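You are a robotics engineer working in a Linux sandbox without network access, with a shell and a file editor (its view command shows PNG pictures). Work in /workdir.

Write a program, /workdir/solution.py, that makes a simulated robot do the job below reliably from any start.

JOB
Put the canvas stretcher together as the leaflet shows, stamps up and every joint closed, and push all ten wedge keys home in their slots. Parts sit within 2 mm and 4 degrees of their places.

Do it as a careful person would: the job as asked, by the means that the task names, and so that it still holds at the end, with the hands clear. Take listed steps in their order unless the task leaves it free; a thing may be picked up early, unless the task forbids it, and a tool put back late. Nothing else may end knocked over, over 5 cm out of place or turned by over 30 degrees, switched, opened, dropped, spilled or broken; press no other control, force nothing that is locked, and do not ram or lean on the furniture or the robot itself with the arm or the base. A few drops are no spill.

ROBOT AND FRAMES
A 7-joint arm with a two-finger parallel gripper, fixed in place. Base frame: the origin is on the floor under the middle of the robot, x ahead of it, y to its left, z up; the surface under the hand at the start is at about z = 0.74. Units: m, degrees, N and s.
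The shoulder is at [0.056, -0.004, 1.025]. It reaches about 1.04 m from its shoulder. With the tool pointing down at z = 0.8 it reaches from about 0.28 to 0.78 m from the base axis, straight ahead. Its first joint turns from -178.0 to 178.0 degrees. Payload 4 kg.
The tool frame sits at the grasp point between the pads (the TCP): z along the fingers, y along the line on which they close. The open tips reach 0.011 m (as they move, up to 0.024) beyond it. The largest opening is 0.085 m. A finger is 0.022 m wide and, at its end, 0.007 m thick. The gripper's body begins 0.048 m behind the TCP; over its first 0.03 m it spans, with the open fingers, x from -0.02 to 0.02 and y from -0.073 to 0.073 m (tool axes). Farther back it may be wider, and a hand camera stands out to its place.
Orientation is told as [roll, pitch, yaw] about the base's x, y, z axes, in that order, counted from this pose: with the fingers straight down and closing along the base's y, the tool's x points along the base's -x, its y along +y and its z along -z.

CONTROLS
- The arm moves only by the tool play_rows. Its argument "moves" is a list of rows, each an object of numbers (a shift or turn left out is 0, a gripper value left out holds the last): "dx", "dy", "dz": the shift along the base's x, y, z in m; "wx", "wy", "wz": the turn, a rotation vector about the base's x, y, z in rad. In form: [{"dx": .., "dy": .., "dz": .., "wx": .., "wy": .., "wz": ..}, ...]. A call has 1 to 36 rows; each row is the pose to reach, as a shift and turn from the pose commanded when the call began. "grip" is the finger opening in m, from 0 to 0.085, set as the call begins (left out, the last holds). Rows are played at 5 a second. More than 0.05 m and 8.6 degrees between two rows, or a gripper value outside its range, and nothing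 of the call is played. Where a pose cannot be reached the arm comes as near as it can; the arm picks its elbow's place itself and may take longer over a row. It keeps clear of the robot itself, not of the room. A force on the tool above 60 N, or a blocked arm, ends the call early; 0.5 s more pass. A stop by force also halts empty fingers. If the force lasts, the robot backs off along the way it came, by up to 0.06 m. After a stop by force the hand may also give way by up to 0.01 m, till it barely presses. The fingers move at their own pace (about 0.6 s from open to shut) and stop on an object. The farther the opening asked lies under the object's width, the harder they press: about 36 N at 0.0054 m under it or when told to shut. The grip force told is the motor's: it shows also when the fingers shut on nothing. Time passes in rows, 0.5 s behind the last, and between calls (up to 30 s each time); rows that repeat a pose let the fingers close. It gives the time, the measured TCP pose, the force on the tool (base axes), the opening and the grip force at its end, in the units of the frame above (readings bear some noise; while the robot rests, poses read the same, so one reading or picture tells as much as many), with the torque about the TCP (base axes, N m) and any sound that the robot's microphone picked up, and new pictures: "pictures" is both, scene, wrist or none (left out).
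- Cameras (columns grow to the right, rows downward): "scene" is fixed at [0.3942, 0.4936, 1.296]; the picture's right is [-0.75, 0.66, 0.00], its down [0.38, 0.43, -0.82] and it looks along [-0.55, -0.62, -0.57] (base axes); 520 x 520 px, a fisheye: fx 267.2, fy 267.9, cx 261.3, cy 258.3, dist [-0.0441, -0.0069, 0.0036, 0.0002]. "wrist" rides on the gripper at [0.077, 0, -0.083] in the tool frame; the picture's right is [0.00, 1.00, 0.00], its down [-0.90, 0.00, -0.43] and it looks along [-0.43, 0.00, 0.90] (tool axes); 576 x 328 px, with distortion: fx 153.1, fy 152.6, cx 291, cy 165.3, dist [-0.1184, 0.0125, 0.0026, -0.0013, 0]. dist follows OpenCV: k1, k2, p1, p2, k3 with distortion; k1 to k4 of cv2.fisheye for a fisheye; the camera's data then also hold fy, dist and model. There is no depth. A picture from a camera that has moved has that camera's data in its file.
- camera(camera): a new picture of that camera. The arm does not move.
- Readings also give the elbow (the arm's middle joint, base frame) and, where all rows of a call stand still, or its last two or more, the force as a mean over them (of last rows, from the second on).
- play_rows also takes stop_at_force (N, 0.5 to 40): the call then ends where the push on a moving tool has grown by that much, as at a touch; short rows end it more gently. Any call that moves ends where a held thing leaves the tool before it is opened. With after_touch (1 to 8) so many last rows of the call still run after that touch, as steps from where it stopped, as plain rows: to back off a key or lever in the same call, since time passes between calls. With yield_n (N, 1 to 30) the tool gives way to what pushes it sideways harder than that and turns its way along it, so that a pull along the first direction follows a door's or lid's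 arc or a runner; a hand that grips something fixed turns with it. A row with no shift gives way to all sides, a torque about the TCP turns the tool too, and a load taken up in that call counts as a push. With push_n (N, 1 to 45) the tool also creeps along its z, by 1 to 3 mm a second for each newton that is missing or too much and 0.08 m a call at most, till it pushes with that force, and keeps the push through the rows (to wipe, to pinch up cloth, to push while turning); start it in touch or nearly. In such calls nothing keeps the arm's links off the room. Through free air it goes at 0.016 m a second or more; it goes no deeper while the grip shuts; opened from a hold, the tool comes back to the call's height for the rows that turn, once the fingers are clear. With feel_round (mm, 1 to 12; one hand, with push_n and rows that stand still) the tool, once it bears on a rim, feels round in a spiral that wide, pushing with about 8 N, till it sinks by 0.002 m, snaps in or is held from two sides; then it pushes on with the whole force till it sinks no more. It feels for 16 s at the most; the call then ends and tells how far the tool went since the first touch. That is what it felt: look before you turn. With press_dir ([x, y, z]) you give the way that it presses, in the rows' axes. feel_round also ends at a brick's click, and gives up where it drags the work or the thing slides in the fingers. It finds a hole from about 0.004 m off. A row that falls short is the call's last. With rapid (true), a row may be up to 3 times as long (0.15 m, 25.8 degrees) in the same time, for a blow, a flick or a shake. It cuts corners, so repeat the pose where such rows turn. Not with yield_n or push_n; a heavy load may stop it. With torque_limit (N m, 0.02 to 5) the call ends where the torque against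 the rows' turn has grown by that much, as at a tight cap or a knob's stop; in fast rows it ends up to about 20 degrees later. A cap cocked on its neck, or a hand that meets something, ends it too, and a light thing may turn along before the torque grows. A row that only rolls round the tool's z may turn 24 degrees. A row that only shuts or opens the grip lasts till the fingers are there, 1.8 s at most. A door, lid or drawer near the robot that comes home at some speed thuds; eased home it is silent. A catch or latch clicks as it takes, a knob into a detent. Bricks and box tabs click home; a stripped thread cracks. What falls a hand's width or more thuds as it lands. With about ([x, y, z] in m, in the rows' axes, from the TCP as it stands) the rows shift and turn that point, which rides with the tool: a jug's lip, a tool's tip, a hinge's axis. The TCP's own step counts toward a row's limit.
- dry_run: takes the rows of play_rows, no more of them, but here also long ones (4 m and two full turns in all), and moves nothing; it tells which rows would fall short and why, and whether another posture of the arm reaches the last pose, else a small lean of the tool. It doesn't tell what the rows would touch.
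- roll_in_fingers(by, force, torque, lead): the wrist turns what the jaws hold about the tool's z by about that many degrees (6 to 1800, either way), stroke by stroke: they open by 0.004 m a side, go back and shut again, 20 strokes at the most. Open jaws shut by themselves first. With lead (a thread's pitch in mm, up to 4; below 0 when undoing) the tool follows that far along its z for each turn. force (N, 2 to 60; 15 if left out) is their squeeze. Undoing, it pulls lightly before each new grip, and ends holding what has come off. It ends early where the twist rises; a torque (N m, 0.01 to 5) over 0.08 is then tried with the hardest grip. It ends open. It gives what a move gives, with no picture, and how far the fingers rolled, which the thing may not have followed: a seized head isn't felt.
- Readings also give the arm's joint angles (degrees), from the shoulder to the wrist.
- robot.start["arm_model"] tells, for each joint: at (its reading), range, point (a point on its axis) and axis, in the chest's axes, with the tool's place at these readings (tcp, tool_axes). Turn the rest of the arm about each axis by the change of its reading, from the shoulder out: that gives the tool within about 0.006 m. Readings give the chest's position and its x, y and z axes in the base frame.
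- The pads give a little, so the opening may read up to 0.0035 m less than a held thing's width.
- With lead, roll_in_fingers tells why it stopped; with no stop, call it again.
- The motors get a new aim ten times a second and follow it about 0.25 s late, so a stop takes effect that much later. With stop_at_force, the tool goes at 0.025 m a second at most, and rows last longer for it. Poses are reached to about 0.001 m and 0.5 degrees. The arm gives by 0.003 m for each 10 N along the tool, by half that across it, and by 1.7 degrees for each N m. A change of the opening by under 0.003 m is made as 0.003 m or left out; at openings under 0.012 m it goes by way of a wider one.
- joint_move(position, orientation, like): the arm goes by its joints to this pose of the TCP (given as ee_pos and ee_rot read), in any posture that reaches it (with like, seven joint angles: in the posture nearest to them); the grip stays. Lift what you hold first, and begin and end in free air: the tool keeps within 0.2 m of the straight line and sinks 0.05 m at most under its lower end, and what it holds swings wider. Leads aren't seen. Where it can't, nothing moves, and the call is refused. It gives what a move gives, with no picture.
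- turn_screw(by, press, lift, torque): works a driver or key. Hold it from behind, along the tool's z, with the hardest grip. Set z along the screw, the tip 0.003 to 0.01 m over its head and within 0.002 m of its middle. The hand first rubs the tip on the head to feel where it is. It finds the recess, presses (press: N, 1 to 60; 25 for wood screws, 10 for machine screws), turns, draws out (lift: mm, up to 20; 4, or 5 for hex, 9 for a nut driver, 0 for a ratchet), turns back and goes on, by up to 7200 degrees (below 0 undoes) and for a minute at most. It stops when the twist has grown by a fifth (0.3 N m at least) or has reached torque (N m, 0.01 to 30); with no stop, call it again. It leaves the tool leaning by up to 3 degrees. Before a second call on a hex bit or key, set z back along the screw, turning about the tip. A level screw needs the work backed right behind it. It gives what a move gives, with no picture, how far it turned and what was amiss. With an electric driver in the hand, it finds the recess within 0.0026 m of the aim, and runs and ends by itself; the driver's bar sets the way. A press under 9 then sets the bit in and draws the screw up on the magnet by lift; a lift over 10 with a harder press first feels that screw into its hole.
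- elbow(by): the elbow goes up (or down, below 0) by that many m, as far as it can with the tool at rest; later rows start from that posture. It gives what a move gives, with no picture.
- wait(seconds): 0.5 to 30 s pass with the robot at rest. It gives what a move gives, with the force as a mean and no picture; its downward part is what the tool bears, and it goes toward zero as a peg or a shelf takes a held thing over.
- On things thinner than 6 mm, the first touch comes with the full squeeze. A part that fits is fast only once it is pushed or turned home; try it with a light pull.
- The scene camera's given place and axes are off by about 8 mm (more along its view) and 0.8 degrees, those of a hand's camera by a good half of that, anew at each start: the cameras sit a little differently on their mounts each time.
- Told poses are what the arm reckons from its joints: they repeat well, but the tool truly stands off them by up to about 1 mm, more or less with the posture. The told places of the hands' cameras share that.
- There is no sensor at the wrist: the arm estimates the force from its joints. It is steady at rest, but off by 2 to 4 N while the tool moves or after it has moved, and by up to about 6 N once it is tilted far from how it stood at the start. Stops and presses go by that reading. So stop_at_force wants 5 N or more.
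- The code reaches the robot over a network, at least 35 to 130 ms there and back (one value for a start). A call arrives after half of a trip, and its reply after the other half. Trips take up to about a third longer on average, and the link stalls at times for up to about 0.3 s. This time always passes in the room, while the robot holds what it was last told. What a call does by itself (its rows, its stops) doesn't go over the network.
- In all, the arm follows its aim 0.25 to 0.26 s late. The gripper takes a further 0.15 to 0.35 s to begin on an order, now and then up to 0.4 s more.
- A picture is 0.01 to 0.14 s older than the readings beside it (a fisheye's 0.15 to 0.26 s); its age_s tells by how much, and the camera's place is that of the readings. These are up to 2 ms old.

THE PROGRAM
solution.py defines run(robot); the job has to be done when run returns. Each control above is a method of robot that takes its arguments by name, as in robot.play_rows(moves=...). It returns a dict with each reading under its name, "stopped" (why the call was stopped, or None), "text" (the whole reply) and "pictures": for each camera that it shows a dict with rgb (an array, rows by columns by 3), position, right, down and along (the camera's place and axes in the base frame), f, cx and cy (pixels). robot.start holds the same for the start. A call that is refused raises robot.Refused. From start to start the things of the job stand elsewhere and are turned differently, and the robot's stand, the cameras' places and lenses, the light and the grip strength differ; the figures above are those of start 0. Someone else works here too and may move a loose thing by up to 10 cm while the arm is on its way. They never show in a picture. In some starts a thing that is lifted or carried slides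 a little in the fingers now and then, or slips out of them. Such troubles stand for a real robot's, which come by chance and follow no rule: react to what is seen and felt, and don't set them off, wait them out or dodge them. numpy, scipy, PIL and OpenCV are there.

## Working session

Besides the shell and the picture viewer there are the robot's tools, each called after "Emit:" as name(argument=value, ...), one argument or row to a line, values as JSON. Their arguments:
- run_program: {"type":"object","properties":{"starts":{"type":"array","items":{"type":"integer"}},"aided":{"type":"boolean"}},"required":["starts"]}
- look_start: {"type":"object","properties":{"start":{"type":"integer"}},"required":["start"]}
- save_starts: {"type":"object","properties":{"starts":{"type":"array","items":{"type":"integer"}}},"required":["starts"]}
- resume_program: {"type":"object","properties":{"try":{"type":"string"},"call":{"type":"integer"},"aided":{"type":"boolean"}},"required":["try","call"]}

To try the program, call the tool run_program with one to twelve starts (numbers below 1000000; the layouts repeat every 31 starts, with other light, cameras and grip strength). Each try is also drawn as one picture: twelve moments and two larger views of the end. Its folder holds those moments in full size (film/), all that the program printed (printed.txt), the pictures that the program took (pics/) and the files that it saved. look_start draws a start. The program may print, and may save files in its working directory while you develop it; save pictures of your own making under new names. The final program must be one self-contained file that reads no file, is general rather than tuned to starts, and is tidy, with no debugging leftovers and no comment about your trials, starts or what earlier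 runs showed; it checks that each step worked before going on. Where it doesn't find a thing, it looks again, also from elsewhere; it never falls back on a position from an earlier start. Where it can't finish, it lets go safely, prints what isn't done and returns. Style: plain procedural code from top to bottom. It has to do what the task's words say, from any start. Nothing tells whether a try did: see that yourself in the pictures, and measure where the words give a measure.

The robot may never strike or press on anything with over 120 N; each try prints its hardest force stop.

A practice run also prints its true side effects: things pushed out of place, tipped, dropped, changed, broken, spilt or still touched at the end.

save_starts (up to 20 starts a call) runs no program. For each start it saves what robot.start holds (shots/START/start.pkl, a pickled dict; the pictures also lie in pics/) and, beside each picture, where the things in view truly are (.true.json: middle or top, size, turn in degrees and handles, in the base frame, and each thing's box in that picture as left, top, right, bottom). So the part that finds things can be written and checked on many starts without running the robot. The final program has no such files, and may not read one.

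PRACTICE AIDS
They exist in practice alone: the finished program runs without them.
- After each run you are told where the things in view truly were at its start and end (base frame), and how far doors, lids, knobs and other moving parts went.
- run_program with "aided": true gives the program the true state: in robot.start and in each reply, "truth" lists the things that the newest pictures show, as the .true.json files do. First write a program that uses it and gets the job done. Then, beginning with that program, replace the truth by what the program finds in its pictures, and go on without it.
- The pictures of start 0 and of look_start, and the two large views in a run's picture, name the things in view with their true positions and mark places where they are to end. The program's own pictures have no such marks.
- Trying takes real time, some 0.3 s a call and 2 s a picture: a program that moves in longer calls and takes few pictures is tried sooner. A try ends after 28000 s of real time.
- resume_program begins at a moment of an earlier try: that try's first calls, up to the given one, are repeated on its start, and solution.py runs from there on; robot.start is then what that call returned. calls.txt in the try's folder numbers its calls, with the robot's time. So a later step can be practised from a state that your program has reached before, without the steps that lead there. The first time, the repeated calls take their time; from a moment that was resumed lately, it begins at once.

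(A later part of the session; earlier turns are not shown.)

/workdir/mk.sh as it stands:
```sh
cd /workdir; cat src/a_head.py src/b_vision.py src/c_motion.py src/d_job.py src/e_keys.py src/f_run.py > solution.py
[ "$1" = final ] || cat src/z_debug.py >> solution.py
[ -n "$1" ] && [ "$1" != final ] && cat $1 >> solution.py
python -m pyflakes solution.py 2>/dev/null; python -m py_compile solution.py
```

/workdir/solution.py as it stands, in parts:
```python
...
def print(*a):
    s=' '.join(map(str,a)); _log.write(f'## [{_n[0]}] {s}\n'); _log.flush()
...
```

```bash
cd /workdir && cat src/e_keys.py src/f_run.py | head -c 29500
```

```text
# ---------------------------------------------------------------- picking keys up

def in_a_slot(pose):
    return any(apart(home_pose(slot), pose) < 0.012 and abs(np.sin(home_pose(slot)[2] - pose[2])) < 0.3 for slot in world['filled'])


def times_in_vain(key):
    return sum(apart(key['pose'], place) < 0.015 for place in world['vain'])


def key_outline(pose):
    return put(pose, key_edges(0)[::4, :2])


def loose_keys(view, key, size, step):
    """What may be this key in a picture from above, the likeliest first. One on top of seated keys must show its edges."""
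    pose, found = key['pose'], []
    for ignored, least in ((world['filled'], 0.0), ([], 0.65)):
        for seen in find_keys([view], pose, (size, size), step, floor_under(pose) + KEY_THICK, ignored):
            known = apart(seen['pose'], pose) > 0.015 and any(
                other is not key and apart(other['pose'], seen['pose']) < 0.015 for other in world['keys'])
            if seen['score'] < 0.42 or known or least and in_a_slot(seen['pose']):
                continue
            floor, share = floor_under(seen['pose']), 0.0
            if not seen['upright']:
                fitted, share = fit([view], seen['pose'], key_edges(floor + KEY_THICK),
                                    REDDISH if floor == BAR_TOP else ORANGE, (4, 3, 2), oblique=0.5)
                seen['pose'] = fitted if share > 0.5 else seen['pose']
            if share >= least:
                found.append(seen)
        if found:
            break
    return sorted(found, key=lambda k: 3 * apart(k['pose'], pose) - k['score'])


def see_key(robot, key):
    """Look at a loose key from above and note its pose. Follows it if it has been moved."""
    close = True
    for _ in range(5):
        pose, (height, size, step) = key['pose'], (0.14, 0.14, 0.001) if close else (0.28, 0.32, 0.0015)
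        found = loose_keys(look_at(robot, pose, height, [pose[2], pose[2] + QUARTER, pose[2] - QUARTER]), key, size, step)
        if found:
            key.update(pose=found[0]['pose'], upright=found[0]['upright'], floor=floor_under(found[0]['pose']))
            key['leaning'] = not key['upright'] and room_for(key, key_outline(key['pose']), key['floor']).min() < -0.001
            if close and apart(key['pose'], pose) < 0.025:
                return True
        elif not close:
            break
        close = bool(found)
    return False


def key_hold(pose, floor, hold=PLAIN):
    """TCP, tool axes and width of a grip on a key.

    A hold is (turn, lean, offset along the pads). Turned by a quarter, it takes the key by its ends, else by its sides."""
    turn, lean, offset = hold
    by_ends = abs(np.sin(turn)) > 0.5
    width = LENGTH['key'] if by_ends else WIDTH['key']
    axes = orient(pose[2] + turn, (lean, 0))
    pad = np.array([(x, 0, finger_reach(width) - z) for x in np.linspace(-0.011, 0.011, 12)
                    for z in np.linspace(0, 0.02, 21)]) @ axes.T
    beside_rest = by_ends | (np.abs(offset + (pad - axes[:, 2] * finger_reach(width)) @ unit(pose[2])) > REST[0] / 2 + 0.002)
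    z = (floor + np.where(beside_rest & (floor == REST_TOP), -0.005, 0.0007) - pad[:, 2]).max()
    contact = pad[np.abs(pad[:, 2] + z - floor - KEY_THICK / 2) < KEY_THICK / 2].mean(0)
    return np.array([*put(pose, (0, offset) if by_ends else (offset, 0)) - contact[:2], z]), axes, width


def key_holds(key, grips):
    """The holds, among those of these turns and offsets, that leave room for the fingers, each with its cost.

    Fingertips that slope up towards the wide end climb onto the key, unless they reach under its overhanging tip."""
    options = []
    for turn, offset in grips:
        for lean in np.arange(0, 0.8, 0.08):
            hold = (turn, lean, offset)
            point, axes, width = key_hold(key['pose'], key['floor'], hold)
            fingers = np.array([(x, side * (width / 2 + y), finger_reach(width))
                                for x in (-0.012, 0, 0.012) for y in (0.003, 0.01, 0.018) for side in (-1, 1)]) @ axes.T + point
            worst, room = max(strain(point, axes), strain(point + UP * 0.03, axes)), room_for(key, fingers, key['floor']).min()
            if room > 0.001 and (hold != PLAIN or worst < 0.7):
                cost = worst + 10 * max(0, worst - 0.9) + 2 * lean + key['tried'].count(turn) + 100 * max(0, 0.004 - room)
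                awkward = 0.3 + 15 * abs(offset + 0.006) if width < 0.03 else 30 * abs(offset)
                climbs = turn == np.pi and lean > 0.1 and not (key['floor'] == REST_TOP and offset > 0.02)
                options.append((cost + (hold != PLAIN) * (1.5 + awkward + 0.8 * climbs), hold))
    return options


def choose_key_hold(key):
    """The hold that takes a loose key best, if need be by an end that rests on something. None if it is hemmed in."""
    if len(key['tried']) > 2:
        return None
    grips = [(turn, offset) for turn in (0.0, np.pi) for offset in (-KEY_GRIP, -0.006, 0.003, 0.012, 0.021, -0.021)]
    if not key['leaning']:
        grips += [(turn, offset) for turn in (QUARTER, -QUARTER) for offset in (0.0, 0.005, -0.005, 0.009, -0.009)]
    options = key_holds(key, grips)
    floor, end = max((floor_under(put(key['pose'], (end * 0.019, 0))), end) for end in (-1, 1))
    if not options and floor > key['floor']:
        key.update(floor=floor, leaning=True)
        options = key_holds(key, [(0.0, end * 0.016), (np.pi, end * 0.016)])
    return min(options)[1] if options else None


def grasp_key(robot, key, hold):
    """Go down on a key, shut the fingers and lift it, drawing it out first if it is in a slot. Tells whether they hold it."""
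    point, axes, width = key_hold(key['pose'], key['floor'], hold)
    down = axes[:, 2] / -axes[2, 2]
    if not travel(robot, point - down * (0.805 - point[2]), axes, grip=width + 0.01):
        recover(robot)
        return False
    move(robot, point - down * max(0.009, BAR_TOP + 0.003 - key['floor']), axes)
    if feel(robot, point + down * 0.012 * (key['floor'] != REST_TOP or hold == PLAIN) - tcp(), 5):
        shift(robot, UP * 0.0015)
    grip(robot, 0)
    if empty() or now['opening'] > width + 0.003 or width > 0.03 and not holding(width):
        print('  the key is not between the fingers')
        let_go(robot, width + 0.01)
        return False
    for slot in SLOTS:
        x, y, angle = relative(mouth(slot), key['pose'])
        if slot not in world['filled'] and -0.026 < x < 0 and abs(y) < 0.008 and abs(angle) < 0.4:
            shift(robot, -unit(mouth(slot)[2]) * (x + 0.028), step=0.005)
    shift(robot, UP * (0.035 if key['leaning'] else max(0.012, CARRY - tcp()[2])), step=0.015)
    return True


def topple_key(robot, key):
    """Tip a key over that stands on its edge, if there is room for that. Tells whether there was."""
    around = put(key['pose'], [(x, y) for x in (-0.022, 0, 0.022) for y in (-0.035, -0.022, -0.01, 0.01, 0.025)])
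    if room_for(key, around, key['floor']).min() < 0 or radius(key['pose']) > 0.72 or key['tried']:
        return False
    print('  tipping the key over')
    push(robot, key['pose'], key['pose'][2] + QUARTER, key['floor'] + 0.008, 0.01, 0.01, 5)
    key.update(pose=compose(key['pose'], (0, 0.015, 0)), tried=[None])
    return True


def drag_key(robot, key):
    """Put a fingertip on a key that cannot be gripped where it lies, and draw it into the open."""
    options = []
    for x, y in [(x, y) for x in (-0.018, -0.009, 0, 0.009, 0.018) for y in (-0.007, 0, 0.007)]:
        spot = put(key['pose'], (x, y, TABLE + KEY_THICK))
        for heading in key['pose'][2] + QUARTER * np.arange(4):
            room = room_for(key, patch((*spot[:2], heading), 0.022, 0.022), TABLE).min()
            crowded = 300 * max(0, 0.002 - room) + 20 * np.hypot(x, 2 * y)
            options += [(crowded + cost, place, axes) for cost, place, axes in fingertip_poses(spot, heading)]
    _, place, axes = min(options, key=lambda option: option[0])
    if not travel(robot, place + UP * 0.04, axes, grip=0.0):
        return recover(robot)
    feel(robot, -UP * 0.052, 5)
    draw_clear(robot, key, key_outline(key['pose']), (0.03, 0.045))
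    key['tried'] = []


def key_lost(robot, key):
    """Tells whether the key has slipped out. It is then to be looked for under the hand."""
    if not empty():
        return False
    print('  the key has slipped out')
    key.update(pose=np.array([*tcp()[:2], key['pose'][2]]), tried=[])
    rise(robot)
    return True


def lay_key(robot, key, slot, hold=PLAIN):
    """Lay the held key down in one of the frame's windows, where it is easy to take."""
    rise(robot, CARRY)
    options = []
    for x, y in [(x, y) for x in (0.1, 0.25) for y in (-0.12, -0.1, -0.14)]:
        for angle in np.radians(np.arange(0, 360, 30)):
            pose = compose(frame_pose(), (x, y, angle))
            point, axes, width = key_hold(pose, TABLE, hold)
            between = strain_on_the_way((tcp(), tool()), (np.array([*point[:2], tcp()[2]]), axes))
            cost = (3 * strain(point, axes) + 3 * max(0.9, between) + wound(point, pose[2] + hold[0]) + wound(point, pose[2])
                    + 0.05 * abs(wrap(pose[2] - key['pose'][2])) + 2 * apart(pose, mouth(slot))
                    + 200 * max(0, 0.022 - room_for(key, key_outline(pose), TABLE).min())
                    + sum(apart(pose, other['pose']) < 0.09 for other in world['keys'] if other is not key))
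            options.append((cost, pose, point, axes))
    _, pose, point, axes = min(options, key=lambda option: option[0])
    if carry_key(robot, key, point, axes):
        if feel(robot, point - UP * 0.008 - tcp(), 5):
            shift(robot, UP * 0.0008)
        key.update(pose=pose, tried=[])
        let_go(robot, width + 0.01)


def carry_key(robot, key, point, axes):
    """Carry the held key low over the bars to above a point. Tells whether it is still held."""
    above = np.array([*point[:2], max(point[2] + 0.033, CARRY, tcp()[2])])
    for attempt in range(4):
        if attempt and not empty():
            recover(robot)
        if key_lost(robot, key):
            return False
        if travel(robot, above, axes, speed=0.035):
            return not key_lost(robot, key)
    raise RuntimeError('a key could not be carried to the frame')


# ---------------------------------------------------------------- pushing keys home


def see_slot(view, slot):
    """Measure the bar of a slot in a close picture. The arrow and the nearer end tell where it lies along itself."""
    bar = world['placed'][slot[0]]
    if not see_placed(view, slot[0]):
        return False
    score, offset = find_arrow(view, bar['pose'])
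    marks = [(ARROW, offset)] * (score > 0.35)
    if bar['kind'] == 'long':
        shape = bar_edges('long')
        pose, share = fit([view], bar['pose'], shape[shape[:, 3] * np.sign(slot[1]) > 0.9], BRIGHT, (8, 3, 2))
        marks += [(np.sign(slot[1]) * LENGTH['long'] / 2, relative(bar['pose'], pose)[0])] * (share > 0.5)
    if marks:
        places, offsets = np.array(marks).T
        weights = 1 / (np.abs(places - put(inverse(bar['pose']), view['position'])[0]) + 0.005)
        bar['pose'] = compose(bar['pose'], (np.average(offsets, weights=weights), 0, 0))
    return True


def key_error(robot, slot):
    """Look how the key in a slot stands off its home, as (deeper, to the left, turn). None if there is no key."""
    view = look_at(robot, compose(mouth(slot), (-0.01, 0, 0)), 0.135, [mouth(slot)[2]])
    if not see_slot(view, slot):
        see_frame(robot)
        view = look_at(robot, compose(mouth(slot), (-0.01, 0, 0)), 0.135, [mouth(slot)[2]])
        see_slot(view, slot)
    home, best = home_pose(slot), (0.3, None)
    for out in (0.0, 0.004, 0.008, 0.012):
        guess = compose(home, (-out, 0, 0))
        shape = key_edges(TABLE + slot[2] + KEY_THICK - 0.0007, tip=out)
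        for other in world['filled']:
            if other != slot:
                shape = shape[box_distance(home_pose(other), LENGTH['key'], WIDTH['key'], put(guess, shape[:, :2])) > 0.002]
        pose, share = fit([view], guess, shape, ORANGE, (5, 3, 2), oblique=0.5)
        share = min(share, fit([view], pose, shape[shape[:, 3] < -0.9], ORANGE, (2,), oblique=0.5)[1])
        if share > best[0] + 0.1 and relative(home, pose)[0] > -0.016:
            best = (share, relative(home, pose))
    return best[1]


def touch_down(robot, key, slot):
    """Set the held key on the table in front of a slot and grip it anew, which levels it and tells its height.

    Returns the key's pose as the camera then sees it, or None if it sits badly in the fingers."""
    line = mouth(slot)
    spot = compose(line if slot[2] == LOWER else mouth((slot[0], 0.0)), (-0.018 - LENGTH['key'] / 2, 0, 0))
    point, axes = key_hold(spot, TABLE)[0], orient(line[2])
    if not carry_key(robot, key, point, axes):
        return None
    feel(robot, point - UP * 0.008 - tcp(), 5)
    if key_lost(robot, key) or abs(tcp()[2] - point[2]) > 0.0035:
        return None
    grip(robot, KEY_RELEASE)
    grip(robot, 0)
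    view = picture(robot)
    if key_lost(robot, key) or not see_slot(view, slot):
        return None
    guess = compose((*tcp()[:2], heading_and_lean(tool())[0]), (KEY_GRIP, 0, 0))
    pose, share = fit([view], guess, key_edges(TABLE + KEY_THICK, rear=-0.004), ORANGE, (7, 4, 2), oblique=0.5)
    x, _, angle = relative(guess, pose)
    return pose if share > 0.5 and abs(x) < 0.004 and abs(angle) < 0.08 else None


def in_slot(local, slot):
    """A point that rides with the tool, as (depth in the slot, left of its line, height)."""
    return put(inverse(mouth(slot)), held_point(local))


def run_up(robot, tip, slot, height):
    """Bring the held key's tip to the slot's mouth in small steps, keeping to its line and height."""
    line = mouth(slot)
    shift(robot, put(line, (-0.014, 0, height)) - held_point(tip), step=0.015)
    for _ in range(14):
        x, y, z = in_slot(tip, slot)
        if x > -0.002:
            return
        shift(robot, unit(line[2]) * min(0.002, -0.001 - x) - 0.5 * (unit(line[2] + QUARTER) * y + UP * (z - height)))


def advance(robot, point, slot, depth):
    """Move along the slot's line until a point of the held key would be that deep. Returns how far the hand lags."""
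    x, y, _ = in_slot(point, slot)
    ahead, left = unit(mouth(slot)[2]), unit(mouth(slot)[2] + QUARTER)
    return depth - x - shift(robot, ahead * (depth - x) - left * y * (abs(y) > 0.0003), step=0.0015) @ ahead


def has_swung(view, tip, rear):
    """Whether the held key has turned in the fingers since its two ends were measured."""
    a, b = held_point(tip), held_point(rear)
    guess = np.array([*(a + b)[:2] / 2, np.arctan2(*(a - b)[1::-1])])
    pose, share = fit([view], guess, key_edges(a[2] + KEY_THICK, rear=-0.004, tip=0.012), ORANGE, (7, 4, 2), oblique=0.5)
    aside = put(relative(guess, pose), (0.004, 0))[1]
    return share < 0.4 or abs(aside) > 0.0013


def slide_in(robot, tip, rear, slot):
    """Slide the held key into the slot by stages, seeing that neither the bar nor the key gives way. Tells whether it went in."""
    if has_swung(picture(robot), tip, rear):
        return False
    for depth, point, least in ((0.004, tip, 0.0023), (0.013, (tip + rear) / 2, 0.009)):
        before = mouth(slot)
        lag = advance(robot, point, slot, depth - np.linalg.norm(point - tip))
        view = picture(robot)
        seen = see_slot(view, slot)
        x = in_slot(tip, slot)[0]
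        if not seen or x < least or not holding(WIDTH['key']) or point is tip and has_swung(view, tip, rear):
            print('  the key does not go in')
            shift(robot, -unit(before[2]) * (lag + x + 0.006), step=0.005)
            return False
    if slot[0] in FENCED or relative(before, mouth(slot))[0] < 0.0015:
        advance(robot, rear, slot, KEY_DEPTH - LENGTH['key'] + (0.004 if slot[0] in FENCED else 0.001))
    return True


def insert_key(robot, key, slot):
    """Carry the held key to its slot and slide it in, trying at several heights. Tells whether it is in."""
    for up in (0, -0.0007, 0.0006):
        pose = touch_down(robot, key, slot)
        if pose is None:
            break
        tip, rear = [tool().T @ (put(pose, (end * LENGTH['key'] / 2, 0, TABLE)) - tcp()) for end in (1, -1)]
        world['rear'] = rear
        turn = wrap(mouth(slot)[2] - pose[2])
        shift(robot, UP * slot[2], Rotation.from_rotvec(UP * turn).as_matrix() @ tool() if abs(turn) > 0.009 else None)
        run_up(robot, tip, slot, TABLE + slot[2] + up)
        if slide_in(robot, tip, rear, slot):
            let_go(robot, KEY_RELEASE)
            key['pose'] = compose(mouth(slot), (-0.025, 0, 0))
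            return True
        if key_lost(robot, key):
            return False
        rise(robot, CARRY)
    if not empty():
        lay_key(robot, key, slot)
    return False


def regrip(robot, slot, error):
    """Take a key in its slot by the wide end again and bring that end onto the slot's line. Push if the fence is behind."""
    end = put(compose(home_pose(slot), error), (-LENGTH['key'] / 2, 0))
    point, axes, width = key_hold(compose((*end, mouth(slot)[2]), (LENGTH['key'] / 2, 0, 0)), TABLE + slot[2])
    rear = np.array([KEY_GRIP - LENGTH['key'] / 2, world['rear'][1], finger_reach(width)])
    point -= axes[:, 1] * rear[1]
    if not travel(robot, point + UP * (0.805 - point[2]), axes, grip=KEY_RELEASE):
        return recover(robot)
    settle(robot, point + UP * 0.008, axes)
    if not feel(robot, point - tcp(), 6):
        grip(robot, 0)
        if holding(width):
            advance(robot, rear, slot, in_slot(rear, slot)[0])
            if slot[0] in FENCED:
                advance(robot, rear, slot, KEY_DEPTH - LENGTH['key'] + 0.004)
    let_go(robot, KEY_RELEASE)


def pinch(robot, slot, out):
    """Squeeze a key home between its end and the back of the bar. The hand rises as the closing fingers reach down."""
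    span = WIDTH['long'] + LENGTH['key'] - KEY_DEPTH
    middle = compose(mouth(slot), (WIDTH['long'] - (span + out) / 2, 0, 0))
    tips, wide = TABLE + (0.0015 if slot[2] == LOWER else 0.0098), min(0.085, span + out + 0.008)
    stages = [opening for opening in (span + 0.008, span + 0.004) if opening < span + out - 0.001] + [span]
    point = np.array([*middle[:2], tips + finger_reach(stages[0])])
    heading = min((middle[2] + QUARTER, middle[2] - QUARTER), key=lambda h: strain(point, orient(h)) + wound(point, h))
    axes = orient(heading)
    if not travel(robot, point + UP * (0.805 - point[2]), axes, grip=wide):
        return recover(robot)
    settle(robot, np.array([*middle[:2], BAR_TOP + 0.003 + finger_reach(wide)]), axes, 0.001)
    if not feel(robot, point - tcp(), 6):
        for opening in stages:
            rows = np.tile(UP * (tips + finger_reach(opening) - tcp()[2]), (4, 1))
            play(robot, rows, grip=opening - 0.0035 * (opening == span))
    let_go(robot, span + 0.008)


def seat_key(robot, slot):
    """See that a key is home and square, and put it right if it is not. Tells 'home', 'righted', 'amiss' or 'gone'."""
    name, x, level = slot
    covered = any(other[2] > level and apart(mouth(other), mouth(slot)) < 0.05 for other in world['filled'])
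    for attempt in range(6):
        error = key_error(robot, slot)
        if error is None:
            print('  there is no key in the slot')
            return 'gone'
        out, turn = -error[0], abs(error[2])
        print(f'  key {1000 * out:.1f} mm short of home, {1000 * error[1]:.1f} mm aside, {np.degrees(error[2]):.1f} degrees')
        home, square = out < 0.001 + 0.0001 * attempt, turn < (0.055 if covered else 0.044 + 0.002 * attempt)
        if home and square:
            return 'righted' if attempt else 'home'
        if attempt == 5 or covered and home:
            return 'amiss'
        if covered and name in FENCED:
            end = compose(mouth((name, x - 0.009 * np.sign(x))), (KEY_DEPTH - LENGTH['key'] - out, 0, 0))
            push(robot, end, end[2], TABLE + 0.002, 0.006, out + 0.006, 7)
        elif covered:
            pinch(robot, (name, x - 0.013 * np.sign(x), level), out)
        elif name in FENCED or home or not square and attempt % 2 == 0:
            regrip(robot, slot, error)
        else:
            pinch(robot, slot, out)


def next_key(robot, slot):
    """The key to take next: the nearest that lies astray, else the one easiest to reach."""
    def rank(key):
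        on_rest = any(apart(key['pose'], rest) < 0.01 for rest in world['rests'])
        return times_in_vain(key), on_rest, radius(key['pose']) if on_rest else apart(key['pose'], mouth(slot))
    for _ in range(3):
        if world['keys']:
            return min(world['keys'], key=rank)
        take_stock(survey(robot))
    raise RuntimeError('a key was not found')


def set_key(robot, slot):
    for _ in range(16):
        if frame_error() > 0.005:
            tighten(robot)
        key = next_key(robot, slot)
        if not see_key(robot, key):
            world['vain'].append(key['pose'])
            see_frame(robot)
            take_stock(survey(robot))
            continue
        if key['upright'] and topple_key(robot, key):
            continue
        hold = choose_key_hold(key)
        if hold is None:
            drag_key(robot, key)
            see_frame(robot)
        elif not grasp_key(robot, key, hold):
            key['tried'].append(hold[0])
        elif hold != PLAIN or key['leaning'] or abs(now['opening'] - WIDTH['key']) > 0.003:
            lay_key(robot, key, slot, hold)
        elif insert_key(robot, key, slot) and seat_key(robot, slot) != 'gone':
            world['keys'] = [k for k in world['keys'] if k is not key]
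            world['filled'].append(slot)
            return
    raise RuntimeError(f'a key would not go into the {slot[0]} bar')


def set_keys(robot, slots):
    """Put keys into these slots, then go over joints and keys until one round finds nothing to put right."""
    for _ in range(5):
        for slot in slots:
            if slot not in world['filled']:
                print(f'key {SLOTS.index(slot) + 1}')
                set_key(robot, slot)
        if not see_frame(robot) or frame_error() > 0.001 or not in_the_corner(world['placed']['far'], 0.002):
            tighten(robot)
        states = {slot: seat_key(robot, slot) for slot in slots}
        for slot in slots:
            if states[slot] == 'gone':
                world['filled'].remove(slot)
                world['keys'].append({'kind': 'key', 'pose': compose(mouth(slot), (-0.025, 0, 0)), 'tried': []})
        if all(state == 'home' for state in states.values()):
            return True
    return False


# ---------------------------------------------------------------- the job

def get_to_know_the_bench(robot):
    search_fence(robot)
    for _ in range(2):
        heading = world['bench'][2]
        views = survey(robot)
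        if note_fence(views, 0.6) and abs(wrap(world['bench'][2] - heading)) < 0.2:
            break
    world['leaflet'] = find_leaflet(views)
    take_stock(views)
    calibrate(robot, views)
    note_fence(views, 0.6)
    world['leaflet'] = find_leaflet(views)
    if not take_stock(views):
        take_stock(views + survey(robot))
    if len(world['bars']) < len(PLACES):
        raise RuntimeError('not all five bars were found')
    see_fence(robot)
    world['rests'] = [key['pose'] for key in world['keys']]


def wedge_frame(robot):
    """First the six keys of the long bars, then the four of the short bars, which lie above them."""
    set_keys(robot, [slot for slot in SLOTS if slot[2] == LOWER])
    if not set_keys(robot, SLOTS):
        raise RuntimeError('not every key is home and square')


def assemble(robot):
    get_to_know_the_bench(robot)
    build_frame(robot)
    wedge_frame(robot)


def withdraw(robot):
    """Set down whatever is still held and take the hand well up."""
    if now['grasp_force'] > 10 and now['opening'] > 0.01:
        feel(robot, UP * (TABLE + 0.01 - tcp()[2]))
        let_go(robot, min(0.085, now['opening'] + 0.008))
    rise(robot, 0.95)


def run(robot):
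    now.update(robot.start)
    world.clear()
    world.update(mount=np.zeros(7), bars=[], keys=[], rests=[], placed={}, filled=[], vain=[])
    try:
        assemble(robot)
        print('done: the frame is closed and all ten keys are home')
    except (RuntimeError, ValueError, robot.Refused) as trouble:
        print(f'not done: {trouble}; {len(world["placed"])} of 5 bars are joined and {len(world["filled"])} of 10 keys are in')
    withdraw(robot)
```

Emit:
run_program(
  starts=[21,41,34,19],
)

```text
start 21: the program ran to its end; ended at 1051 s after 754 calls; force stops 0; side effects: none; picture: runs/033_start21/film.png
truly, at the start (base frame, m): short stretcher bar middle [0.74, -0.24, 0.75], turned 136.0 degrees; short stretcher bar middle [0.169, -0.505, 0.75], turned -56.0 degrees; crossbar middle [0.67, -0.082, 0.75], turned -48.0 degrees; long stretcher bar middle [0.362, -0.333, 0.75], turned -163.0 degrees; wedge key middle [0.752, 0.082, 0.751], turned 108.0 degrees; wedge key middle [0.057, -0.514, 0.751], turned -45.0 degrees; wedge key middle [0.768, 0.033, 0.751], turned 108.0 degrees; wedge key middle [0.094, -0.551, 0.751], turned -45.0 degrees; wedge key middle [0.783, -0.017, 0.751], turned 108.0 degrees; wedge key middle [0.131, -0.588, 0.751], turned -45.0 degrees; wedge key middle [0.799, -0.066, 0.751], turned 108.0 degrees; wedge key middle [0.168, -0.624, 0.751], turned -45.0 degrees; wedge key middle [0.815, -0.116, 0.751], turned 108.0 degrees; wedge key middle [0.204, -0.661, 0.751], turned -45.0 degrees; long stretcher bar middle [0.53, -0.417, 0.75], turned -135.0 degrees; key rest middle [0.786, -0.016, 0.744], turned -162.0 degrees
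truly, at the end (base frame, m): short stretcher bar middle [0.57, -0.237, 0.75], turned -45.0 degrees; short stretcher bar middle [0.35, -0.457, 0.75], turned 135.0 degrees; crossbar middle [0.46, -0.347, 0.75], turned -45.0 degrees; long stretcher bar middle [0.39, -0.276, 0.75], turned 45.0 degrees; wedge key middle [0.482, -0.217, 0.746], turned 45.0 degrees; wedge key middle [0.59, -0.325, 0.746], turned -135.0 degrees; wedge key middle [0.516, -0.217, 0.753], turned -44.0 degrees; wedge key middle [0.484, -0.431, 0.746], turned -135.0 degrees; wedge key middle [0.59, -0.29, 0.753], turned -45.0 degrees; wedge key middle [0.439, -0.476, 0.746], turned -135.0 degrees; wedge key middle [0.403, -0.476, 0.753], turned 135.0 degrees; wedge key middle [0.33, -0.368, 0.746], turned 45.0 degrees; wedge key middle [0.33, -0.403, 0.753], turned 135.0 degrees; wedge key middle [0.437, -0.262, 0.746], turned 46.0 degrees; long stretcher bar middle [0.531, -0.417, 0.75], turned -135.0 degrees; leaflet middle [0.588, -0.62, 0.873], turned -143.0 degrees
## [753] done: the frame is closed and all ten keys are home

start 41: the program ran to its end; ended at 1004 s after 706 calls; force stops 0; side effects: none; picture: runs/033_start41/film.png
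truly, at the start (base frame, m): short stretcher bar middle [0.55, 0.337, 0.75], turned -1.0 degrees; short stretcher bar middle [0.35, -0.359, 0.75], turned 1.0 degrees; crossbar middle [0.334, 0.486, 0.75], turned 13.0 degrees; long stretcher bar middle [0.42, -0.276, 0.75], turned -175.0 degrees; wedge key middle [0.267, 0.386, 0.751], turned -175.0 degrees; wedge key middle [0.409, -0.537, 0.751], turned 33.0 degrees; wedge key middle [0.319, 0.39, 0.751], turned -175.0 degrees; wedge key middle [0.452, -0.508, 0.751], turned 33.0 degrees; wedge key middle [0.371, 0.395, 0.751], turned -175.0 degrees; wedge key middle [0.496, -0.48, 0.751], turned 33.0 degrees; wedge key middle [0.423, 0.399, 0.751], turned -175.0 degrees; wedge key middle [0.54, -0.452, 0.751], turned 33.0 degrees; wedge key middle [0.474, 0.403, 0.751], turned -175.0 degrees; wedge key middle [0.583, -0.424, 0.751], turned 33.0 degrees; long stretcher bar middle [0.386, -0.048, 0.75], turned -105.0 degrees; leaflet middle [0.69, 0.032, 0.873], turned -90.0 degrees
truly, at the end (base frame, m): short stretcher bar middle [0.42, 0.135, 0.75], turned 0.0 degrees; short stretcher bar middle [0.42, -0.175, 0.75], turned -180.0 degrees; crossbar middle [0.421, -0.02, 0.75], turned 0.0 degrees; long stretcher bar middle [0.32, -0.02, 0.75], turned 90.0 degrees; wedge key middle [0.497, 0.087, 0.746], turned -89.0 degrees; wedge key middle [0.344, 0.087, 0.746], turned 90.0 degrees; wedge key middle [0.497, -0.063, 0.746], turned -89.0 degrees; wedge key middle [0.368, 0.112, 0.753], turned -1.0 degrees; wedge key middle [0.497, -0.127, 0.746], turned -90.0 degrees; wedge key middle [0.473, 0.112, 0.753], turned 0.0 degrees; wedge key middle [0.345, -0.126, 0.746], turned 91.0 degrees; wedge key middle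 [0.472, -0.151, 0.753], turned -180.0 degrees; wedge key middle [0.344, 0.024, 0.746], turned 91.0 degrees; wedge key middle [0.369, -0.151, 0.753], turned -180.0 degrees; long stretcher bar middle [0.52, -0.02, 0.75], turned -90.0 degrees; leaflet middle [0.69, 0.032, 0.873], turned -90.0 degrees
## [705] done: the frame is closed and all ten keys are home

start 34: the program ran to its end; ended at 1023 s after 740 calls; force stops 0; side effects: none; picture: runs/033_start34/film.png
truly, at the start (base frame, m): short stretcher bar middle [0.685, -0.239, 0.75], turned 48.0 degrees; short stretcher bar middle [0.259, -0.367, 0.75], turned 55.0 degrees; crossbar middle [0.701, 0.022, 0.75], turned 134.0 degrees; long stretcher bar middle [0.166, -0.57, 0.75], turned 136.0 degrees; wedge key middle [0.498, -0.021, 0.751], turned 144.0 degrees; wedge key middle [-0.018, -0.678, 0.751], turned -20.0 degrees; wedge key middle [0.54, -0.052, 0.751], turned 144.0 degrees; wedge key middle [0.031, -0.695, 0.751], turned -20.0 degrees; wedge key middle [0.583, -0.082, 0.751], turned 144.0 degrees; wedge key middle [0.08, -0.713, 0.751], turned -20.0 degrees; wedge key middle [0.129, -0.73, 0.751], turned -20.0 degrees; wedge key middle [0.178, -0.747, 0.751], turned -20.0 degrees; long stretcher bar middle [0.424, -0.452, 0.75], turned -135.0 degrees; leaflet middle [0.633, -0.526, 0.873], turned -131.0 degrees
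truly, at the end (base frame, m): short stretcher bar middle [0.464, -0.272, 0.75], turned -45.0 degrees; short stretcher bar middle [0.245, -0.491, 0.75], turned 135.0 degrees; crossbar middle [0.354, -0.382, 0.75], turned 135.0 degrees; long stretcher bar middle [0.283, -0.311, 0.75], turned 45.0 degrees; wedge key middle [0.377, -0.253, 0.746], turned 45.0 degrees; wedge key middle [0.378, -0.466, 0.746], turned -135.0 degrees; wedge key middle [0.41, -0.252, 0.753], turned -45.0 degrees; wedge key middle [0.333, -0.511, 0.746], turned -135.0 degrees; wedge key middle [0.225, -0.404, 0.746], turned 45.0 degrees; wedge key middle [0.298, -0.511, 0.753], turned 135.0 degrees; wedge key middle [0.331, -0.297, 0.746], turned 45.0 degrees; wedge key middle [0.225, -0.438, 0.753], turned 135.0 degrees; long stretcher bar middle [0.425, -0.452, 0.75], turned -135.0 degrees; leaflet middle [0.633, -0.526, 0.873], turned -131.0 degrees
## [739] done: the frame is closed and all ten keys are home

start 19: the program ran to its end; ended at 1199 s after 834 calls; force stops 0; side effects: none; picture: runs/033_start19/film.png
truly, at the start (base frame, m): short stretcher bar middle [0.356, -0.347, 0.75], turned 127.0 degrees; short stretcher bar middle [0.273, -0.448, 0.75], turned -57.0 degrees; crossbar middle [0.524, 0.002, 0.75], turned 49.0 degrees; long stretcher bar middle [0.195, -0.59, 0.75], turned 116.0 degrees; wedge key middle [0.557, -0.059, 0.751], turned 158.0 degrees; wedge key middle [0.605, -0.078, 0.751], turned 158.0 degrees; wedge key middle [0.066, -0.718, 0.751], turned -26.0 degrees; wedge key middle [0.653, -0.097, 0.751], turned 158.0 degrees; wedge key middle [0.113, -0.741, 0.751], turned -26.0 degrees; wedge key middle [0.702, -0.116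, 0.751], turned 158.0 degrees; wedge key middle [0.16, -0.764, 0.751], turned -26.0 degrees; wedge key middle [0.75, -0.135, 0.751], turned 158.0 degrees; wedge key middle [0.206, -0.787, 0.751], turned -26.0 degrees; long stretcher bar middle [0.547, -0.233, 0.75], turned 129.0 degrees; key rest middle [0.654, -0.095, 0.744], turned -112.0 degrees
truly, at the end (base frame, m): short stretcher bar middle [0.28, -0.527, 0.75], turned 135.0 degrees; short stretcher bar middle [0.499, -0.308, 0.75], turned -45.0 degrees; crossbar middle [0.39, -0.417, 0.75], turned -45.0 degrees; long stretcher bar middle [0.319, -0.347, 0.75], turned 45.0 degrees; wedge key middle [0.519, -0.395, 0.746], turned -134.0 degrees; wedge key middle [0.366, -0.333, 0.746], turned 45.0 degrees; wedge key middle [0.413, -0.501, 0.746], turned -135.0 degrees; wedge key middle [0.368, -0.547, 0.746], turned -135.0 degrees; wedge key middle [0.519, -0.361, 0.753], turned -46.0 degrees; wedge key middle [0.261, -0.44, 0.746], turned 45.0 degrees; wedge key middle [0.334, -0.546, 0.753], turned 135.0 degrees; wedge key middle [0.261, -0.473, 0.753], turned 134.0 degrees; long stretcher bar middle [0.46, -0.488, 0.75], turned -135.0 degrees; leaflet middle [0.643, -0.589, 0.873], turned -139.0 degrees; key rest middle [0.112, -0.743, 0.744], turned -116.0 degrees
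## [833] done: the frame is closed and all ten keys are home
```

```bash
cd /workdir && python sm.py 033
```

```text
===== runs/033_start19
[36] laying a short bar aside | [50] laying a short bar aside | [98] first long bar: in the corner | [134] left bar: -2.4s | [139] laying a long bar aside | [186] right bar: -0.7s | [193] the bar has been moved | [233] middle bar: 0.4s | [279] second long bar: 0.0s | [304] frame: 0.4 | [304] key 1 | [336] key 2 | [370] key 3 | [403] key 4 | [437] key 2.0s -0.1a 0.5 | [446] key 5 | [481] key 6 | [540] frame: 0.5 | [555] key 1.0s -0.2a 0.5 | [591] key 7 | [638] key 8 | [684] key 9 | [730] key 10 | [801] frame: 0.6 | [833] done: the frame is closed and all ten keys are home
===== runs/033_start21
[59] first long bar: in the corner | [61] laying a long bar aside | [109] left bar: -1.3s | [148] right bar: -0.6s | [186] middle bar: -0.7s | [233] second long bar: -0.3s | [256] frame: 0.6 | [256] key 1 | [288] key 2 | [321] key 3 | [354] key 4 | [388] key 5 | [423] key 6 | [481] frame: 0.5 | [493] key 1.2s 0.3a -0.0 | [530] key 7 | [577] key 8 | [623] key 9 | [670] key 10 | [753] done: the frame is closed and all ten keys are home
===== runs/033_start34
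[57] first long bar: in the corner | [66] stopped: stopped in row 6: the held thing left the tool | [66] the bar has slipped out | [106] right bar: 0.3s | [145] left bar: -1.1s | [183] middle bar: -0.5s | [229] second long bar: -0.1s | [252] frame: 0.6 | [252] key 1 | [284] key 2 | [317] key 3 | [351] key 4 | [385] key 1.2s 0.2a 0.6 | [396] key 5 | [407] stopped: stopped in row 14: the held thing left the tool | [407] the key has slipped out | [442] key 6 | [502] frame: 0.6 | [520] key 1.0s 0.5a 0.1 | [520] key 7 | [554] key 8 | [601] key 9 | [647] key 10 | [693] key 9.8s 1.1a -0.7 | [739] done: the frame is closed and all ten keys are home
===== runs/033_start41
[73] first long bar: in the corner | [109] right bar: -2.5s | [147] left bar: -2.8s | [185] middle bar: -0.5s | [232] second long bar: -0.7s | [255] frame: 0.5 | [255] key 1 | [287] key 2 | [321] key 3 | [354] key 4 | [388] key 5 | [423] key 6 | [482] frame: 0.6 | [494] key 1.0s 0.1a 0.7 | [500] key 7 | [535] key -0.5s -0.0a -2.6 | [548] key 8 | [600] key 9 | [635] key 10 | [705] done: the frame is closed and all ten keys are home
```

```bash
cd /workdir && cp -r src src_bak7 && bash mk.sh final && cp solution.py final_v2.py && python - <<'E'
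import ast,re
s=open('solution.py').read()
t=ast.parse(s)
names=[n.name for n in t.body if isinstance(n,ast.FunctionDef)]
for n in t.body:
    if isinstance(n,ast.Assign):
        for x in ast.walk(n.targets[0]):
            if isinstance(x,ast.Name): names.append(x.id)
print('unused',[n for n in names if len(re.findall(r'\b'+n+r'\b',s))<2])
print('dups',{n for n in names if names.count(n)>1})
for f in ast.walk(t):
    if isinstance(f,ast.FunctionDef):
        st={x.id for x in ast.walk(f) if isinstance(x,ast.Name) and isinstance(x.ctx,ast.Store)}|{a.arg for a in f.args.args}
        ld={x.id for x in ast.walk(f) if isinstance(x,ast.Name) and isinstance(x.ctx,ast.Load)}
        u=st-ld-{'_'}
        if u: print(f.name,u)
print('long',[i+1 for i,l in enumerate(s.split('\n')) if len(l)>140], len(s.split('\n')))
E
```

```text
unused []
dups set()
long [] 2030
```

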